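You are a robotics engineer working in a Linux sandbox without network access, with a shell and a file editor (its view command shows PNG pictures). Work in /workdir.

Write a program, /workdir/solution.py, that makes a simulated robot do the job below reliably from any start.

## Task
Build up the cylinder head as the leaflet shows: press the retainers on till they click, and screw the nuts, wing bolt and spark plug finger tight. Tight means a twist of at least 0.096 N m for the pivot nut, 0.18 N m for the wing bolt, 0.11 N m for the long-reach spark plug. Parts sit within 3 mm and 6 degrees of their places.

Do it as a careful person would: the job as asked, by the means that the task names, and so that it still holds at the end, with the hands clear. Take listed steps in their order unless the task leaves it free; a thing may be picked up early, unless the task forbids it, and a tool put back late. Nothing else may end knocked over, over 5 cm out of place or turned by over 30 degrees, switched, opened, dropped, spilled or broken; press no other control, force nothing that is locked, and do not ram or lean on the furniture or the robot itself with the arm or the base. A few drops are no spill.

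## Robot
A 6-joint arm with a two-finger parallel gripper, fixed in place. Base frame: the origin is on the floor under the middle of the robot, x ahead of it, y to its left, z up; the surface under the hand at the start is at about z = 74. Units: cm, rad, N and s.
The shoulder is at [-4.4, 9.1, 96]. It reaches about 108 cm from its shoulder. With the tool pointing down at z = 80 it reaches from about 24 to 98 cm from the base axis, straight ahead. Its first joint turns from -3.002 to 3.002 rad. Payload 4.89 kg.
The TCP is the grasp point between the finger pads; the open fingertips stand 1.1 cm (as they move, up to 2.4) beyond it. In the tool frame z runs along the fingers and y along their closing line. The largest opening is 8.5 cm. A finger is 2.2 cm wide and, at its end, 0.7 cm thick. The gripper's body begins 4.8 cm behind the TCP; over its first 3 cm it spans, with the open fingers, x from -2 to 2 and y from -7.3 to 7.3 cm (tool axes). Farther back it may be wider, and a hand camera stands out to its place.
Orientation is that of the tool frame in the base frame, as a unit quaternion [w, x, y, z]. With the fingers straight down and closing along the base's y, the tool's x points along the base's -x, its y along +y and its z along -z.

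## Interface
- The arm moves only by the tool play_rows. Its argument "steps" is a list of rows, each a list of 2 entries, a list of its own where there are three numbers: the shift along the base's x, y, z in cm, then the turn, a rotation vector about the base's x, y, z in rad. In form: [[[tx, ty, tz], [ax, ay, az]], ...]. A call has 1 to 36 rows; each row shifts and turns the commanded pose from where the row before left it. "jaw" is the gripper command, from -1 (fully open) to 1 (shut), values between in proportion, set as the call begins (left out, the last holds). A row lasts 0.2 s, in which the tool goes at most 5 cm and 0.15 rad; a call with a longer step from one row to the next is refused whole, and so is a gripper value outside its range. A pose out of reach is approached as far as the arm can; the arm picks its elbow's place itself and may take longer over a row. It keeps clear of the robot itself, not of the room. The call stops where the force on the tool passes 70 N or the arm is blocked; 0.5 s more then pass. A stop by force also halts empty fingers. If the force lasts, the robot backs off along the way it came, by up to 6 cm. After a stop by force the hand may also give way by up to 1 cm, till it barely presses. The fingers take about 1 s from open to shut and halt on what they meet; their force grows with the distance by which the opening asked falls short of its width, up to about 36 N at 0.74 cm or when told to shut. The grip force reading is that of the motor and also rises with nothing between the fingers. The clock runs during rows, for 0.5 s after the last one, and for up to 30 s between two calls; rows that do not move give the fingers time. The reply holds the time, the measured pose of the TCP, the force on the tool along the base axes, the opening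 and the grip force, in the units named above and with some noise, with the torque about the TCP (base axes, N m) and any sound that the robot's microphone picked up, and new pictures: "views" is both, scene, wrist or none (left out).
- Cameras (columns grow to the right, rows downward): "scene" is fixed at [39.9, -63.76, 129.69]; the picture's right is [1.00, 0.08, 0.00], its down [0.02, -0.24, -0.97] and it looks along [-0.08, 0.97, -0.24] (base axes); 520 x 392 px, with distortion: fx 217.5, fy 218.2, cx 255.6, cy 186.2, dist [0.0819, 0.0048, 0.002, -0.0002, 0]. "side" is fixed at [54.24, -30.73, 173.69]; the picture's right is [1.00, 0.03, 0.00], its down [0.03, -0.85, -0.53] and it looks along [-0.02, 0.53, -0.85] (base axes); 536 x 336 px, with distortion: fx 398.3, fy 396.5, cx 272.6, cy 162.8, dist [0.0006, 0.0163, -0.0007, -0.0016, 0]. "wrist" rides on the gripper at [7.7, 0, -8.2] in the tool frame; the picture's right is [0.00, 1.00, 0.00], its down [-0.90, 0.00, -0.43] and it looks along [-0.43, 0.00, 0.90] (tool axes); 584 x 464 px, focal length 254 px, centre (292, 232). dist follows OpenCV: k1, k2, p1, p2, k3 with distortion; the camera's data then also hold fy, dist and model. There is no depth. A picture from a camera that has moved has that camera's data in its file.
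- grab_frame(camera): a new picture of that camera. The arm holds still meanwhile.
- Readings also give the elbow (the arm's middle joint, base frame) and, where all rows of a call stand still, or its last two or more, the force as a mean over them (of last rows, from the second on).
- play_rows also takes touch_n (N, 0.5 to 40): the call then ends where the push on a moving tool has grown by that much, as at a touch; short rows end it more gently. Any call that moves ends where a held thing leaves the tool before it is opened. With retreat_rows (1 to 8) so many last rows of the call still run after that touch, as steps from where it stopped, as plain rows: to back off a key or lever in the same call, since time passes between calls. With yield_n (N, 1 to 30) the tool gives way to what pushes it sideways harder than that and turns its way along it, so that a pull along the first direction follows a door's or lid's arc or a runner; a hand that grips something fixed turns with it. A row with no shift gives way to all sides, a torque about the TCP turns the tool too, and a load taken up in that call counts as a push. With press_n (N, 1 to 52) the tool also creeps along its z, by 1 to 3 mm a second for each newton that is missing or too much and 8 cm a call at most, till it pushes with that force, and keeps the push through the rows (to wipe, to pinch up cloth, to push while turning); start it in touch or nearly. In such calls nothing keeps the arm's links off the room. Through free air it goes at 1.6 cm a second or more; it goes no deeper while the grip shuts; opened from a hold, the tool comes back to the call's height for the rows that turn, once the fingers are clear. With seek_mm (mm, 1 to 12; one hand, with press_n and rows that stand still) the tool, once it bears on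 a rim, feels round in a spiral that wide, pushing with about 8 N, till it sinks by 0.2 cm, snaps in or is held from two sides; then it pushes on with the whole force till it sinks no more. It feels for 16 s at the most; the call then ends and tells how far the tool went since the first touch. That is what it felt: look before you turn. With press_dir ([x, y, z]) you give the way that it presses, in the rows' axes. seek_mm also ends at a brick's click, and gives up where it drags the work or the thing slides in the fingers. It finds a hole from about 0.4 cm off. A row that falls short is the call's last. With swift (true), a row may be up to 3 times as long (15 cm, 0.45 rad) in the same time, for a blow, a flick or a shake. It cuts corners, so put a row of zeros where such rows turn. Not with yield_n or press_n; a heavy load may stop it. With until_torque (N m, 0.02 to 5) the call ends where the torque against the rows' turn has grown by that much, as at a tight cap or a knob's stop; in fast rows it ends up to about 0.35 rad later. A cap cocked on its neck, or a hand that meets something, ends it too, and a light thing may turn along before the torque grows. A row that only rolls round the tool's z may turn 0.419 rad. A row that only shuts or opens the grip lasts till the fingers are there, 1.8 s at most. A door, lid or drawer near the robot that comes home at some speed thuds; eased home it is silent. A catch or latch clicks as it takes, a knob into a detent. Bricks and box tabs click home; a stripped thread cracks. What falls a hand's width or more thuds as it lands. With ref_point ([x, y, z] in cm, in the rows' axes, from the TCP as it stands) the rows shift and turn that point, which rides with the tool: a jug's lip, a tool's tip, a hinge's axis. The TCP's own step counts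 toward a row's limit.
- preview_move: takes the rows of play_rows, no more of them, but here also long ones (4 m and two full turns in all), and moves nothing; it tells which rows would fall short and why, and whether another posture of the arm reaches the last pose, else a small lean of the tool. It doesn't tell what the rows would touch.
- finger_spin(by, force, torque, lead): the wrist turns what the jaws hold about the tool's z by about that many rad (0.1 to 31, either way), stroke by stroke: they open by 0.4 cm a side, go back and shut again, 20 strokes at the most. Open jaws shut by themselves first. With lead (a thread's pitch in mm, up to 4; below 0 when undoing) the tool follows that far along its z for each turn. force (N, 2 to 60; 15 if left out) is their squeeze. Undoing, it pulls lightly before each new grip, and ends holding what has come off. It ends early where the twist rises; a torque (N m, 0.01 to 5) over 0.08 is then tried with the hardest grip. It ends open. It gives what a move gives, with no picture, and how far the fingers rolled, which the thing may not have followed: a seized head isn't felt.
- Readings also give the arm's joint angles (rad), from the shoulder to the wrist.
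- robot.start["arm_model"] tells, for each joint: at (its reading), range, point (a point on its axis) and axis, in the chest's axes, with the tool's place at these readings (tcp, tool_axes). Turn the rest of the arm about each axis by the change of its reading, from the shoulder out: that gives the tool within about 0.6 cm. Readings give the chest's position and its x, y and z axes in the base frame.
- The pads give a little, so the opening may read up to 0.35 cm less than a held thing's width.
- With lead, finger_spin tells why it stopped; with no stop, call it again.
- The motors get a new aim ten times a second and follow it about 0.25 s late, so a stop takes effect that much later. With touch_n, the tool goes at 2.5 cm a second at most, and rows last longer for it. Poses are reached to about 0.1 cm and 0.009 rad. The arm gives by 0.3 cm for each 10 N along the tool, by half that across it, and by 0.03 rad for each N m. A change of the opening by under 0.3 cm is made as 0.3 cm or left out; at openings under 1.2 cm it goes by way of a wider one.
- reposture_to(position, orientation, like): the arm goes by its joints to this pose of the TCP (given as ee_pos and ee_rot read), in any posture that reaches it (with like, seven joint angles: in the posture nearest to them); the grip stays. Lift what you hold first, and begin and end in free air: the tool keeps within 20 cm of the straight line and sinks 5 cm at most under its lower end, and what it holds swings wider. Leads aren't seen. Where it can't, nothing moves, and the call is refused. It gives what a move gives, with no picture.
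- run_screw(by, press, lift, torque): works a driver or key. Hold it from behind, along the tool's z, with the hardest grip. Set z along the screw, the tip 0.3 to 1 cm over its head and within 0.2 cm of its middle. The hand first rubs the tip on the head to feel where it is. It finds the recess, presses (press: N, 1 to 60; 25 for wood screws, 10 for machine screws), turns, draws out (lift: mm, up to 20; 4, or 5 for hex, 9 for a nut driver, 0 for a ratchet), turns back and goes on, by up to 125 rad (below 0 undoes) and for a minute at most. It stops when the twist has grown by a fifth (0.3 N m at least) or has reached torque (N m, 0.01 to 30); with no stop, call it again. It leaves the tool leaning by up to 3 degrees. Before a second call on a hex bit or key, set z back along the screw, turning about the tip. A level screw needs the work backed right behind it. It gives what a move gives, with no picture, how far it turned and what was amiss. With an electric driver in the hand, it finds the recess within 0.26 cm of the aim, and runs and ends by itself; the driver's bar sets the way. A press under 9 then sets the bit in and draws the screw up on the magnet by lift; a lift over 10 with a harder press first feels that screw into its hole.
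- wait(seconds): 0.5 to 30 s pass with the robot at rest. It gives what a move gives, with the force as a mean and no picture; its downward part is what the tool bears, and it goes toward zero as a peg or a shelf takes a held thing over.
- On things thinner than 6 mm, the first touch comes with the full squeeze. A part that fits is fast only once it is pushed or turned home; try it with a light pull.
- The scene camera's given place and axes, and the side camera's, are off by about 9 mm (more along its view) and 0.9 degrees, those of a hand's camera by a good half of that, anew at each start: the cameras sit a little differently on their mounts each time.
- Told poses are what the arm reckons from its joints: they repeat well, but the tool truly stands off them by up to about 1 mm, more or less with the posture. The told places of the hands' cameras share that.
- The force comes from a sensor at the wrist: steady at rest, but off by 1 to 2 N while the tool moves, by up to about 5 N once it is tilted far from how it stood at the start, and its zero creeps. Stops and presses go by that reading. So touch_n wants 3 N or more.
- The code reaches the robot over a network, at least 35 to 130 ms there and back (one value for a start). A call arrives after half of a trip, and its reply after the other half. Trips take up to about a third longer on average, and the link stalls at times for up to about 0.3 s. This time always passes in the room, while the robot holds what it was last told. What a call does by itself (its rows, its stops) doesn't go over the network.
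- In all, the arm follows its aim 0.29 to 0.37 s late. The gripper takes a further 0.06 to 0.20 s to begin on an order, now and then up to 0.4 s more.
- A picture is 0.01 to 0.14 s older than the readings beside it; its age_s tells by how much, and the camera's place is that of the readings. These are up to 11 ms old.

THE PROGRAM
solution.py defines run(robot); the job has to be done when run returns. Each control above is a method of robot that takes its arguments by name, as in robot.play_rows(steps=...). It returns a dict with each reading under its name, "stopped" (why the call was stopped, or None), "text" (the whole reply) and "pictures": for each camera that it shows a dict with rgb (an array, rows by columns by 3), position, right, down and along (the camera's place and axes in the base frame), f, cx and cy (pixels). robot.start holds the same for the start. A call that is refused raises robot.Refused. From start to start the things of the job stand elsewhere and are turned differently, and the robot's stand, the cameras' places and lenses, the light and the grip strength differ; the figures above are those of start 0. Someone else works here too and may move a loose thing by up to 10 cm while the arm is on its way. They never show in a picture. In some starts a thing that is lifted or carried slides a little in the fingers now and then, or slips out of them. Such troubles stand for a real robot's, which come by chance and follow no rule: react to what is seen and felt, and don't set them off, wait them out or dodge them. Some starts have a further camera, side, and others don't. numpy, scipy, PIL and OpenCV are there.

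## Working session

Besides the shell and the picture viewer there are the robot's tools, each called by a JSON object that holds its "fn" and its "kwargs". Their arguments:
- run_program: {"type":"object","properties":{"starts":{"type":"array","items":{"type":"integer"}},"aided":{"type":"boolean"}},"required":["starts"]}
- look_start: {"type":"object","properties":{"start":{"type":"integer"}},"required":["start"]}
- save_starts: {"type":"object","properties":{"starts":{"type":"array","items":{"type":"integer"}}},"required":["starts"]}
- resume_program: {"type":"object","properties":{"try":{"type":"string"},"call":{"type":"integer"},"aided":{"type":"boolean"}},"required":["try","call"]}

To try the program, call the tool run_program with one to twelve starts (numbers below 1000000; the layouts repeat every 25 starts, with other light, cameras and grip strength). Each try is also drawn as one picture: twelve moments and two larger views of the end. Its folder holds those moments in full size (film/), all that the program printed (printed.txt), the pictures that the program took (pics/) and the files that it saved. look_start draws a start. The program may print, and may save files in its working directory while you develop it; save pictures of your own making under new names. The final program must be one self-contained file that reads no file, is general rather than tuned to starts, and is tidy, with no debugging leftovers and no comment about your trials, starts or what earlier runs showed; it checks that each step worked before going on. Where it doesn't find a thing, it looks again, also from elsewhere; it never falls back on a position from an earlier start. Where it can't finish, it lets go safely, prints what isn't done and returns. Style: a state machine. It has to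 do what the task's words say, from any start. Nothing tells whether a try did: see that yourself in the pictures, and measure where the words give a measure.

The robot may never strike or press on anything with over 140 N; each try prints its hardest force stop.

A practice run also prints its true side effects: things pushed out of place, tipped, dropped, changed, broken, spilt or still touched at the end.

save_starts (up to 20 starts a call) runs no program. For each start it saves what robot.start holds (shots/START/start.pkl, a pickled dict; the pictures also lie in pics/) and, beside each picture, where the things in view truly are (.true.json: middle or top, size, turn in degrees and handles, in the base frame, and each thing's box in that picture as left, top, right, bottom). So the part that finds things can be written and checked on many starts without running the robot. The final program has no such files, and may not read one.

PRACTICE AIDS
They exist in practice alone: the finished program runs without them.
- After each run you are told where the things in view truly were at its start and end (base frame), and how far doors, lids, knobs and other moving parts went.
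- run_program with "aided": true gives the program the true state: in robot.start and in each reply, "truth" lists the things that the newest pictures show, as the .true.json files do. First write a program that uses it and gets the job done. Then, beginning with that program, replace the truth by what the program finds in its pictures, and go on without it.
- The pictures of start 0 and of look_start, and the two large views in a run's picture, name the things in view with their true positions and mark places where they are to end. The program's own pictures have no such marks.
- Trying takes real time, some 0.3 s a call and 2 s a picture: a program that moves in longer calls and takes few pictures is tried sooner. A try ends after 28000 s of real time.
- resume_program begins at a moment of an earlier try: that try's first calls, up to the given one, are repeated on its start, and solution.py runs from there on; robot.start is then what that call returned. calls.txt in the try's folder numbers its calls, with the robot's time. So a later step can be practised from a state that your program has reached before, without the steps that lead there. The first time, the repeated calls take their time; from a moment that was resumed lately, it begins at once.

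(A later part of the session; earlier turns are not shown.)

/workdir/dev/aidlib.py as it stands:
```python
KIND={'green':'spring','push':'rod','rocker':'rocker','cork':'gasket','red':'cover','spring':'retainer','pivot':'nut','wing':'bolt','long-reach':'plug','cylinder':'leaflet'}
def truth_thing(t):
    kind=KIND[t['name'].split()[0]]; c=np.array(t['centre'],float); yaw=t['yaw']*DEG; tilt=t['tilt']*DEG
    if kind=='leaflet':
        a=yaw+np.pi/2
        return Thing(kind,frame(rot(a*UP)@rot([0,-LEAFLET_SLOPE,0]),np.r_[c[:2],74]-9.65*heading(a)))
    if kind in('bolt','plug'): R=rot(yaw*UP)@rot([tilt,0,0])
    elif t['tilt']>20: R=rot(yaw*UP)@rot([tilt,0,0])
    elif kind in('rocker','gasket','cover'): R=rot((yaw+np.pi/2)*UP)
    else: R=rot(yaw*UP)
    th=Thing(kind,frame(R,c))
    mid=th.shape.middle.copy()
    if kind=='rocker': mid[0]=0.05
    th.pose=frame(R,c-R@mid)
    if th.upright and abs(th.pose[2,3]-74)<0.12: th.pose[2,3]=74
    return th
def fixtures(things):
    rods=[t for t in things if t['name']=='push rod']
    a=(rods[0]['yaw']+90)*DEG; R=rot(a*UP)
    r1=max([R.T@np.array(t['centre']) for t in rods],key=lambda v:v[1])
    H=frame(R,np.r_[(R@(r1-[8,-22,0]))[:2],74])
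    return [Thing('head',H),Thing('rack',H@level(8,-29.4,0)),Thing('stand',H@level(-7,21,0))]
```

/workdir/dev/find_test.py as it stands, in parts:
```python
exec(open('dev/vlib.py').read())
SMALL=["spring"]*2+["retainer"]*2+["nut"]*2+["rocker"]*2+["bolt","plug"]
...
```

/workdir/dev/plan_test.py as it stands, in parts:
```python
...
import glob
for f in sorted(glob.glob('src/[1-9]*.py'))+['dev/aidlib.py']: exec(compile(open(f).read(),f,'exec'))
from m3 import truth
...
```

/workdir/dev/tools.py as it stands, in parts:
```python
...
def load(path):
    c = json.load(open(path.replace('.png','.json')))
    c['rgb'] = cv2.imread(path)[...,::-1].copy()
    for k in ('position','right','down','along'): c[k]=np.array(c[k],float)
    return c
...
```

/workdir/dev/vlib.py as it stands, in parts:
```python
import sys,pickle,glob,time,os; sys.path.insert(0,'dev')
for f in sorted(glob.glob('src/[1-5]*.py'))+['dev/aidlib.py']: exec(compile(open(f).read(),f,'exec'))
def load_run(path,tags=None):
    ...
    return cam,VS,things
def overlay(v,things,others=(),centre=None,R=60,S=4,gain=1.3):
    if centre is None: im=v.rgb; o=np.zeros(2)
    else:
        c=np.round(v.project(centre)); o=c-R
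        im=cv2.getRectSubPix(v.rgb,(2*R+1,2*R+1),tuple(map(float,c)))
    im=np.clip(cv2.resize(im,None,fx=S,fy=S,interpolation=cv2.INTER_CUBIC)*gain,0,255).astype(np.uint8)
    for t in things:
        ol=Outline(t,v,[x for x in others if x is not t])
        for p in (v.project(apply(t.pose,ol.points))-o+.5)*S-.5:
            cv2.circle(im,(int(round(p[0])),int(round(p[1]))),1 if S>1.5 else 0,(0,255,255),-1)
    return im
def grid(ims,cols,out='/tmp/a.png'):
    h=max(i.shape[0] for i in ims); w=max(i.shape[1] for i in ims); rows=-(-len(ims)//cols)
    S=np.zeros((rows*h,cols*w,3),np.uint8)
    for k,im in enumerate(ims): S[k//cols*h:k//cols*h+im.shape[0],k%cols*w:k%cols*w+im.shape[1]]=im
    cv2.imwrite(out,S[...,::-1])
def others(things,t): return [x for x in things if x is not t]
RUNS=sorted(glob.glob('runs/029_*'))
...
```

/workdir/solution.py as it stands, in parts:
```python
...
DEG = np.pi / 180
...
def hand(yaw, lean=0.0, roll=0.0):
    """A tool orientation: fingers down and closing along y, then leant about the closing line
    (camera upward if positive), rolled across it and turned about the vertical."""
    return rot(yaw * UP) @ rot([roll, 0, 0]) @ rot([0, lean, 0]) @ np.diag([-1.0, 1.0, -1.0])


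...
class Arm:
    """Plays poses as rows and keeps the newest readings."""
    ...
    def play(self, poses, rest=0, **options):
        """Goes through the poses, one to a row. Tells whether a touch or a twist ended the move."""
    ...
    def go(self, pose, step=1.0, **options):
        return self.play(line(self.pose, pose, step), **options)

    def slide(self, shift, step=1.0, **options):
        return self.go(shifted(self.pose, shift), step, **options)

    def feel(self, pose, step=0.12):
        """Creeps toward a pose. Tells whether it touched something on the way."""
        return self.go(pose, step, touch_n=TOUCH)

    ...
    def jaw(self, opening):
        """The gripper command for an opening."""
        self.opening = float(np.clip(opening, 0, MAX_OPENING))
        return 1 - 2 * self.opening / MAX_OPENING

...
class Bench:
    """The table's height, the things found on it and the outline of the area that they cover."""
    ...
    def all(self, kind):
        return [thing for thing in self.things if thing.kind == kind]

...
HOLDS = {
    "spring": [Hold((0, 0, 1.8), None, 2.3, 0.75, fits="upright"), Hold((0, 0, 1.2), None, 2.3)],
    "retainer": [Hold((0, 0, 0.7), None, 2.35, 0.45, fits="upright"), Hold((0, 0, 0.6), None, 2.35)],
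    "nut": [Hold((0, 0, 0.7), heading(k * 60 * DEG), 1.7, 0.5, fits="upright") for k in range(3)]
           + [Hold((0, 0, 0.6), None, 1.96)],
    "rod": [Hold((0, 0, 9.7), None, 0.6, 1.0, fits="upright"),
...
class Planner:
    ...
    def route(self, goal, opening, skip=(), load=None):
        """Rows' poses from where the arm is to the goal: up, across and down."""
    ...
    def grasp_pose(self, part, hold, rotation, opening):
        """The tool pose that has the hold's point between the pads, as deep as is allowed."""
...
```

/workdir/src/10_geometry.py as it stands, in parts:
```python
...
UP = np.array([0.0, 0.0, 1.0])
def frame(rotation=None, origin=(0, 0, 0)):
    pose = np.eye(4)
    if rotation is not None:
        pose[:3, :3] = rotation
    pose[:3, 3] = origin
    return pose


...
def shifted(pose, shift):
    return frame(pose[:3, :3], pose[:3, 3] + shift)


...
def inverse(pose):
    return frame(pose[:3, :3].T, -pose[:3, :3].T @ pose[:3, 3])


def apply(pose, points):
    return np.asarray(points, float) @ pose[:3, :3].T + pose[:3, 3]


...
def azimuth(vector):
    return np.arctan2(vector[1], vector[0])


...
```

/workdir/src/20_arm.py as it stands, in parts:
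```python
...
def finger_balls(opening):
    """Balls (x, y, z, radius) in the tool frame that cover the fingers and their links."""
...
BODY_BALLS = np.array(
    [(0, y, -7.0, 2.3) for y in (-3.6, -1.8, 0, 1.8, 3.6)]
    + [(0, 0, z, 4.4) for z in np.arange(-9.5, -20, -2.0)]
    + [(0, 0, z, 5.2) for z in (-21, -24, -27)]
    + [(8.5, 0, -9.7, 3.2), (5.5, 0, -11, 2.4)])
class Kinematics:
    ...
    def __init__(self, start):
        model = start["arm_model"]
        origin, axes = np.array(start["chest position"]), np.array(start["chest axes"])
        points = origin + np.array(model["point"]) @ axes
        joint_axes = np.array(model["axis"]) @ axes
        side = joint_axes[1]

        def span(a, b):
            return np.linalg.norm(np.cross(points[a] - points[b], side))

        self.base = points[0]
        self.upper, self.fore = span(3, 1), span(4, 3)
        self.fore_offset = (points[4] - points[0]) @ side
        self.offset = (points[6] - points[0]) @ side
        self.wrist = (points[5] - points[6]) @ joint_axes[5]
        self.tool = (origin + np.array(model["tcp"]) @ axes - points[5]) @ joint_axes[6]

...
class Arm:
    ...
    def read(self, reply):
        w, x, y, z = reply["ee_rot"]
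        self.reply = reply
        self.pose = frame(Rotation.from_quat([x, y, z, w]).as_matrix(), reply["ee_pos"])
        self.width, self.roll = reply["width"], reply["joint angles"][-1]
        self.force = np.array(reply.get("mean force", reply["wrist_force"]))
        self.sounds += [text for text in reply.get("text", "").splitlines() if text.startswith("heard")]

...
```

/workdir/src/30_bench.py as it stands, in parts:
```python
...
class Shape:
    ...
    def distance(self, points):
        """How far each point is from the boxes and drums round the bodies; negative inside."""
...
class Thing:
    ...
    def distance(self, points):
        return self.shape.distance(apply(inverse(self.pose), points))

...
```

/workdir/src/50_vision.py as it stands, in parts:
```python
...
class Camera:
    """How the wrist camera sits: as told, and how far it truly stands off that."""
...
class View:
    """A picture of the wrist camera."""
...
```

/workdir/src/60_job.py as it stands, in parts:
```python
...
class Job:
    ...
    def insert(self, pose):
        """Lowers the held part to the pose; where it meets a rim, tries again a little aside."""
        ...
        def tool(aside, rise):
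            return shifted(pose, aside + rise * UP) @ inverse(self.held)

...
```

```bash
cd /workdir; cat > dev/rlib.py <<'EOF'
import sys,pickle,glob,time,os; sys.path.insert(0,'dev')
for f in sorted(glob.glob('src/[1-9]*.py'))+['dev/aidlib.py']: exec(compile(open(f).read(),f,'exec'))
exec(open('dev/vlib.py').read().split("def overlay")[1].join(["def overlay",""]).split("def others")[0])
np.set_printoptions(precision=2,suppress=True,linewidth=200)
def rundir(r): return glob.glob('runs/%s'%r)[0] if '_' in r else r
_c={}
def recs(r):
    if r not in _c: _c.clear(); _c[r]=pickle.load(open('runs/%s/views.pkl'%r,'rb'))
    return _c[r]
def view(r,n,offset=None):
    R=recs(r); d=[x for x in R if x['n']==n][0]; cam=Camera()
    for x in R:
        if x['n']<=n:
            p=x['pic']; cam.mounts.append(inverse(x['pose'])@frame(Rotation.from_matrix(np.array([p['right'],p['down'],p['along']]).T).as_matrix(),p['position']))
    p=dict(d['pic']); p['rgb']=cv2.imdecode(p['rgb'],1)
    v=View(cam,p,d['pose'],d['width']); cam.offset=d['offset'].copy() if offset is None else offset
    v.n=n; v.truth=d['truth']; v.held=d['held']; v.state=d['state']; v.table=d['table']; v.things=[]; v.part=None; v.width=d['width']
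    for k,pose,fitted,me in d['things']:
        t=Thing(k,pose); t.fitted=fitted; v.things.append(t)
        if me: v.part=t
    if v.held is not None and v.part: v.part.pose=v.tool@v.held
    return v
def show(items,cols=3,R=None,S=1,all=False):
    ims=[]
    for r,n in items:
        v=view(r,n); T=v.things if all or v.part is None else [v.part]
        im=overlay(v,T,v.things,None if R is None else v.part.middle,R or 0,S,1.15)
        cv2.putText(im,'%s #%d'%(r[-6:],n),(4,14),0,.5,(255,255,0),1); ims.append(im)
    grid(ims,cols)
EOF
cat > /tmp/t.py <<'EOF'
exec(open('dev/rlib.py').read())
r='030_start5'
show([(r,506),(r,508),(r,544)],all=True)
EOF
python /tmp/t.py
```

```text
(no output)
```

View /tmp/a.png

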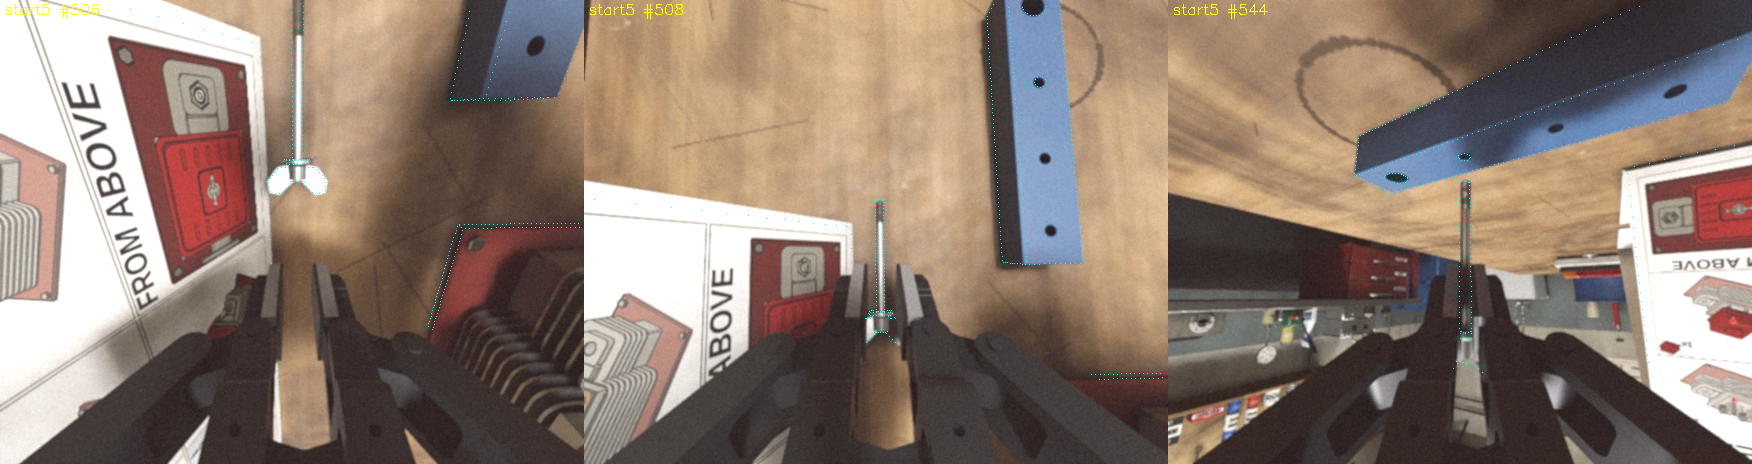

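```bash
cd /workdir; cat > /tmp/t.py <<'EOF'
exec(open('dev/rlib.py').read())
r='030_start5'
v=view(r,508); v0=view(r,506)
lf=[t for t in v.things if t.kind=='leaflet'][0]; H=[t for t in v.things if t.kind=='head'][0].pose
print('model',apply(inverse(H),lf.pose[:3,3]),np.degrees(azimuth(lf.pose[:3,0])),np.degrees(np.arcsin(lf.pose[2,0])))
for d in recs(r):
    t=[t for t in d['truth'] if t['name'].startswith('cyl')]
    if t: print(t[0]); tl=truth_thing(t[0]); break
print('true',apply(inverse(H),tl.pose[:3,3]),np.degrees(azimuth(tl.pose[:3,0])))
T=shifted(v.tool,(77.1-v.tool[2,3])*UP)
B=np.vstack([finger_balls(1.4),BODY_BALLS]); P=apply(T,B[:,:3])
for name,t in (('model',lf),('true',tl)):
    d=t.distance(P)-B[:,3]; k=d.argmin(); print(name,d[k],B[k],P[k])
print('lowest',(P[:,2]-B[:,3]).min())
ims=[]
for n in (14,16,18,20):
    w=view(r,[d['n'] for d in recs(r)][n],v.camera.offset); ims.append(overlay(w,[lf],(),None,0,1))
grid(ims,2)
EOF
python /tmp/t.py
```

```text
model [20.33 -1.75  0.28] 44.996736839720526 54.56632832287336
{'name': 'cylinder head leaflet', 'centre': [69.2, 66.4, 87.3], 'size': [42.0, 19.3, 26.5], 'yaw': -45.0, 'tilt': 0, 'foot_top_z': [74.0, 100.5]}
true [20.22 -1.99  0.  ] 45.0
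model 0.5765534743893532 [-1.1  -1.8   1.75  0.  ] [73.89 47.98 75.04]
true 0.6294529753913913 [-1.1  -1.4   2.45  0.  ] [73.84 47.45 74.43]
lowest 74.43030157828832
```

View /tmp/a.png

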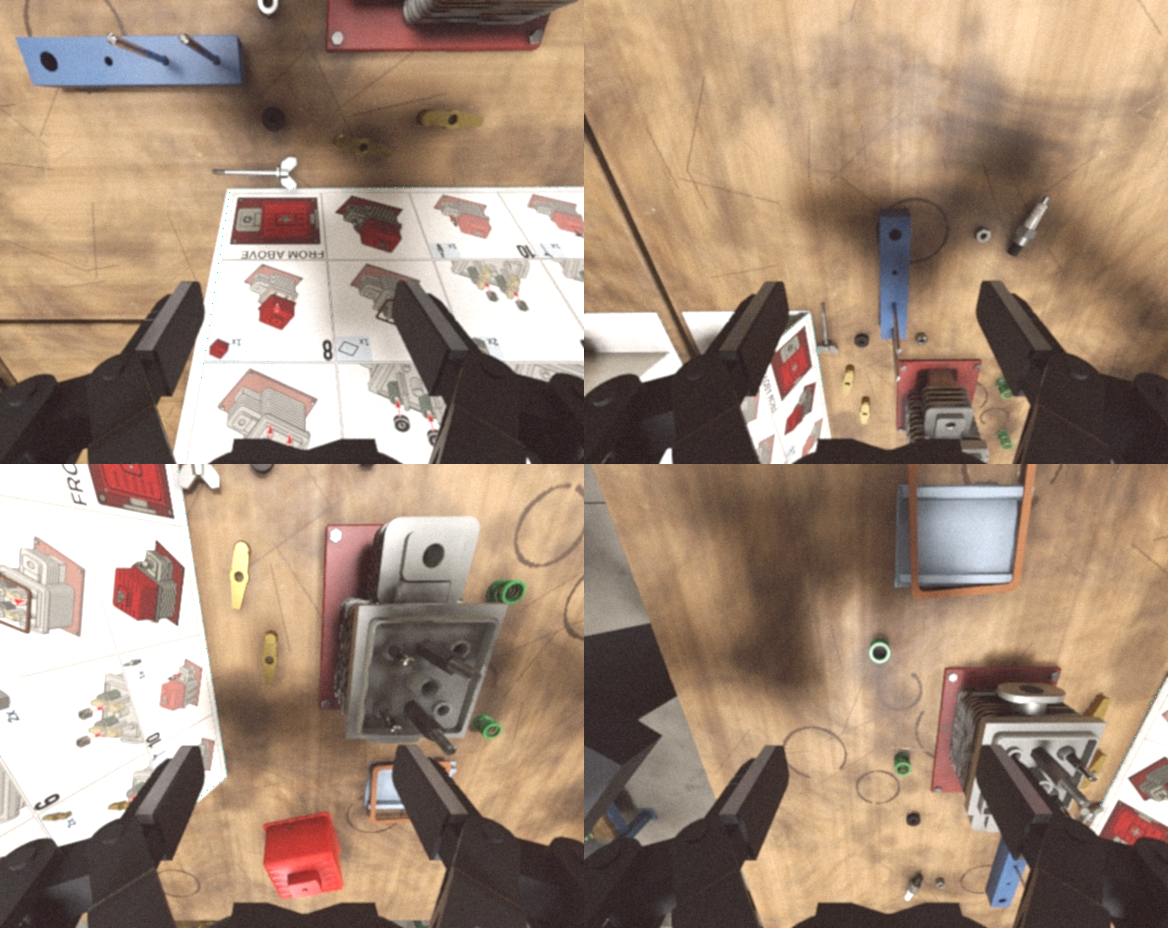

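```bash
cd /workdir; cat > dev/x20.py <<'EOF'


def run(robot):
    arm=Arm(robot); b=Bench(74.0); P=Planner(arm,b)
    robot_truth=robot.start['truth']; b.things=fixtures(robot_truth)+[truth_thing(t) for t in robot_truth if t['name'].split()[0] in KIND]
    p=b.all('bolt')[0]
    for lean,op in ((30,1.4),(45,1.4)):
        g=P.grasp_pose(p,HOLDS['bolt'][1],hand(azimuth(p.pose[:3,2]),lean*DEG),op)
        arm.play(P.route(shifted(g,5*UP),op),rest=1,jaw=arm.jaw(op))
        arm.go(shifted(g,1*UP),0.4,rest=2)
        print('goal',g[:3,3].round(2))
        for k in range(11):
            arm.slide(-0.1*UP,rest=3)
            print(arm.pose[:3,3].round(2),arm.force,arm.reply['torque'],round(apply(arm.pose,finger_balls(op)[:,:3])[:,2].min(),2))
            if arm.force[2]>5: break
        arm.go(shifted(g,1*UP),0.4,rest=2)
        print(arm.feel(g,0.15),arm.pose[:3,3].round(2),arm.reply['stopped'],arm.force)
        arm.slide(5*UP)
EOF
cat src/[1-5]*.py dev/aidlib.py dev/x20.py > solution.py
```

```text
(no output)
```

{"fn": "run_program", "kwargs": {"starts": [5], "aided": true}}

```text
start 5: the program ran to its end; ended at 59 s after 32 calls; force stops 0; side effects: none; picture: runs/031_start5/film.png
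truly, at the start (base frame, cm): green valve spring middle [42.7, 34.1, 75.2], turned 114.0 degrees; push rod middle [67.9, 36.8, 79.2], turned -45.0 degrees; rocker arm middle [55.2, 56.4, 74.7], turned 40.0 degrees; green valve spring middle [29.0, 43.4, 75.2], turned 16.0 degrees; push rod middle [71.1, 33.6, 79.2], turned -45.0 degrees; rocker arm middle [63.2, 52.1, 74.7], turned 34.0 degrees; cork cover gasket middle [26.6, 57.3, 75.5], turned -40.0 degrees; red rocker cover middle [29.1, 76.6, 78.0], turned 60.0 degrees; spring retainer middle [67.9, 43.5, 74.5], turned 10.0 degrees; pivot nut middle [69.6, 19.3, 74.6], turned -99.0 degrees; spring retainer middle [52.8, 27.3, 74.5], turned -50.0 degrees; pivot nut middle [61.4, 36.8, 74.6], turned -135.0 degrees; wing bolt middle [73.6, 45.7, 74.7], turned -136.0 degrees; long-reach spark plug middle [66.6, 14.8, 75.0], turned 27.0 degrees
truly, at the end (base frame, cm): green valve spring middle [42.7, 34.1, 75.2], turned 114.0 degrees; push rod middle [67.9, 36.8, 79.2], turned -45.0 degrees; rocker arm middle [55.2, 56.4, 74.7], turned 40.0 degrees; green valve spring middle [29.0, 43.4, 75.2], turned 16.0 degrees; push rod middle [71.1, 33.6, 79.2], turned -45.0 degrees; rocker arm middle [63.2, 52.1, 74.7], turned 34.0 degrees; cork cover gasket middle [26.6, 57.3, 75.5], turned -40.0 degrees; red rocker cover middle [29.1, 76.6, 78.0], turned 60.0 degrees; spring retainer middle [67.9, 43.5, 74.5], turned 10.0 degrees; pivot nut middle [69.6, 19.3, 74.6], turned -99.0 degrees; spring retainer middle [52.8, 27.3, 74.5], turned -50.0 degrees; pivot nut middle [61.4, 36.8, 74.6], turned -135.0 degrees; wing bolt middle [73.6, 45.7, 74.7], turned -136.0 degrees; long-reach spark plug middle [66.6, 14.8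, 75.0], turned 27.0 degrees; cylinder head leaflet middle [69.7, 67.1, 87.3], turned -44.0 degrees; light bar chart middle [85.7, 82.8, 87.3], turned 135.0 degrees
goal [72.59 46.75 76.74]
[72.58 46.71 77.67] [-0.16 -0.07 -1.08] [-0.07, -0.08, 0.03] 75.0
[72.58 46.72 77.58] [-0.09 -0.03 -1.04] [-0.1, -0.06, 0.0] 74.91
[72.6  46.71 77.45] [-0.34  0.13 -0.99] [-0.11, -0.1, 0.03] 74.78
[72.58 46.7  77.36] [-0.07  0.   -0.83] [-0.08, -0.03, 0.01] 74.69
[72.57 46.73 77.3 ] [-0.31  0.2  -1.25] [-0.14, -0.13, 0.03] 74.63
[72.57 46.72 77.16] [-0.11  0.23 -0.92] [-0.1, -0.07, 0.01] 74.49
[72.59 46.71 77.08] [-0.12 -0.08 -1.33] [-0.08, -0.12, 0.03] 74.41
[72.57 46.72 77.  ] [-0.02  0.14 -1.09] [-0.11, -0.07, 0.01] 74.33
[72.57 46.72 76.78] [-0.49  0.13 -1.01] [-0.09, -0.1, 0.04] 74.11
[72.58 46.72 76.72] [-0.51  0.32 -0.72] [-0.12, -0.12, 0.04] 74.05
[72.57 46.72 76.67] [-0.21  0.    0.17] [-0.08, -0.1, 0.06] 74.0
False [72.55 46.68 76.73] None [-0.1  0.  -1. ]
goal [72.36 46.98 76.58]
[72.34 46.98 77.49] [ 0.65 -0.36 -1.37] [-0.11, -0.06, 0.01] 74.99
[72.32 46.98 77.41] [ 0.35 -0.15 -0.83] [-0.09, -0.03, 0.03] 74.91
[72.34 46.98 77.35] [-0.15 -0.64  0.12] [-0.03, -0.11, 0.05] 74.84
[72.32 46.99 77.31] [-0.33 -1.07  0.88] [0.03, -0.12, 0.05] 74.8
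[72.3  47.03 77.21] [-0.53 -1.73  2.17] [0.19, -0.09, 0.05] 74.69
[72.37 47.01 77.12] [-1.12 -1.39  2.17] [0.19, -0.1, 0.11] 74.6
[72.36 47.02 77.07] [-0.95 -2.27  3.1 ] [0.28, -0.13, 0.11] 74.55
[72.3  46.95 76.95] [-1.08 -1.18  1.39] [0.09, -0.12, 0.07] 74.44
[72.3  46.95 76.86] [-0.87 -1.7   2.74] [0.21, -0.13, 0.07] 74.34
[72.33 46.97 76.73] [-0.8  -1.96  2.77] [0.29, -0.11, 0.08] 74.21
[72.31 46.98 76.65] [-0.91 -2.18  2.61] [0.23, -0.13, 0.09] 74.13
True [72.39 47.   76.87] stopped in row 6: the force on the tool changed by as much as was asked; the commanded pose now lies on the row's line, as far along as the tool got [ 0.1 -0.5 -0.8]
```

```bash
cd /workdir; ls; wc -l src/*; cat dev/build.sh
```

```text
dev
pics
runs
shots
solution.py
src
start0
  115 src/10_geometry.py
  183 src/20_arm.py
  260 src/30_bench.py
  269 src/40_planner.py
  260 src/50_vision.py
  108 src/55_search.py
  131 src/58_eyes.py
  425 src/60_job.py
 1751 total
#!/bin/bash
cd /workdir
if [ "$1" = final ]; then cat src/[1-9]*.py > solution.py; else cat src/[1-9]*.py dev/aidlib.py dev/log.py > solution.py; fi
python -c "import ast;ast.parse(open('solution.py').read())" && python -m pyflakes solution.py 2>/dev/null | head; wc -l solution.py
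```

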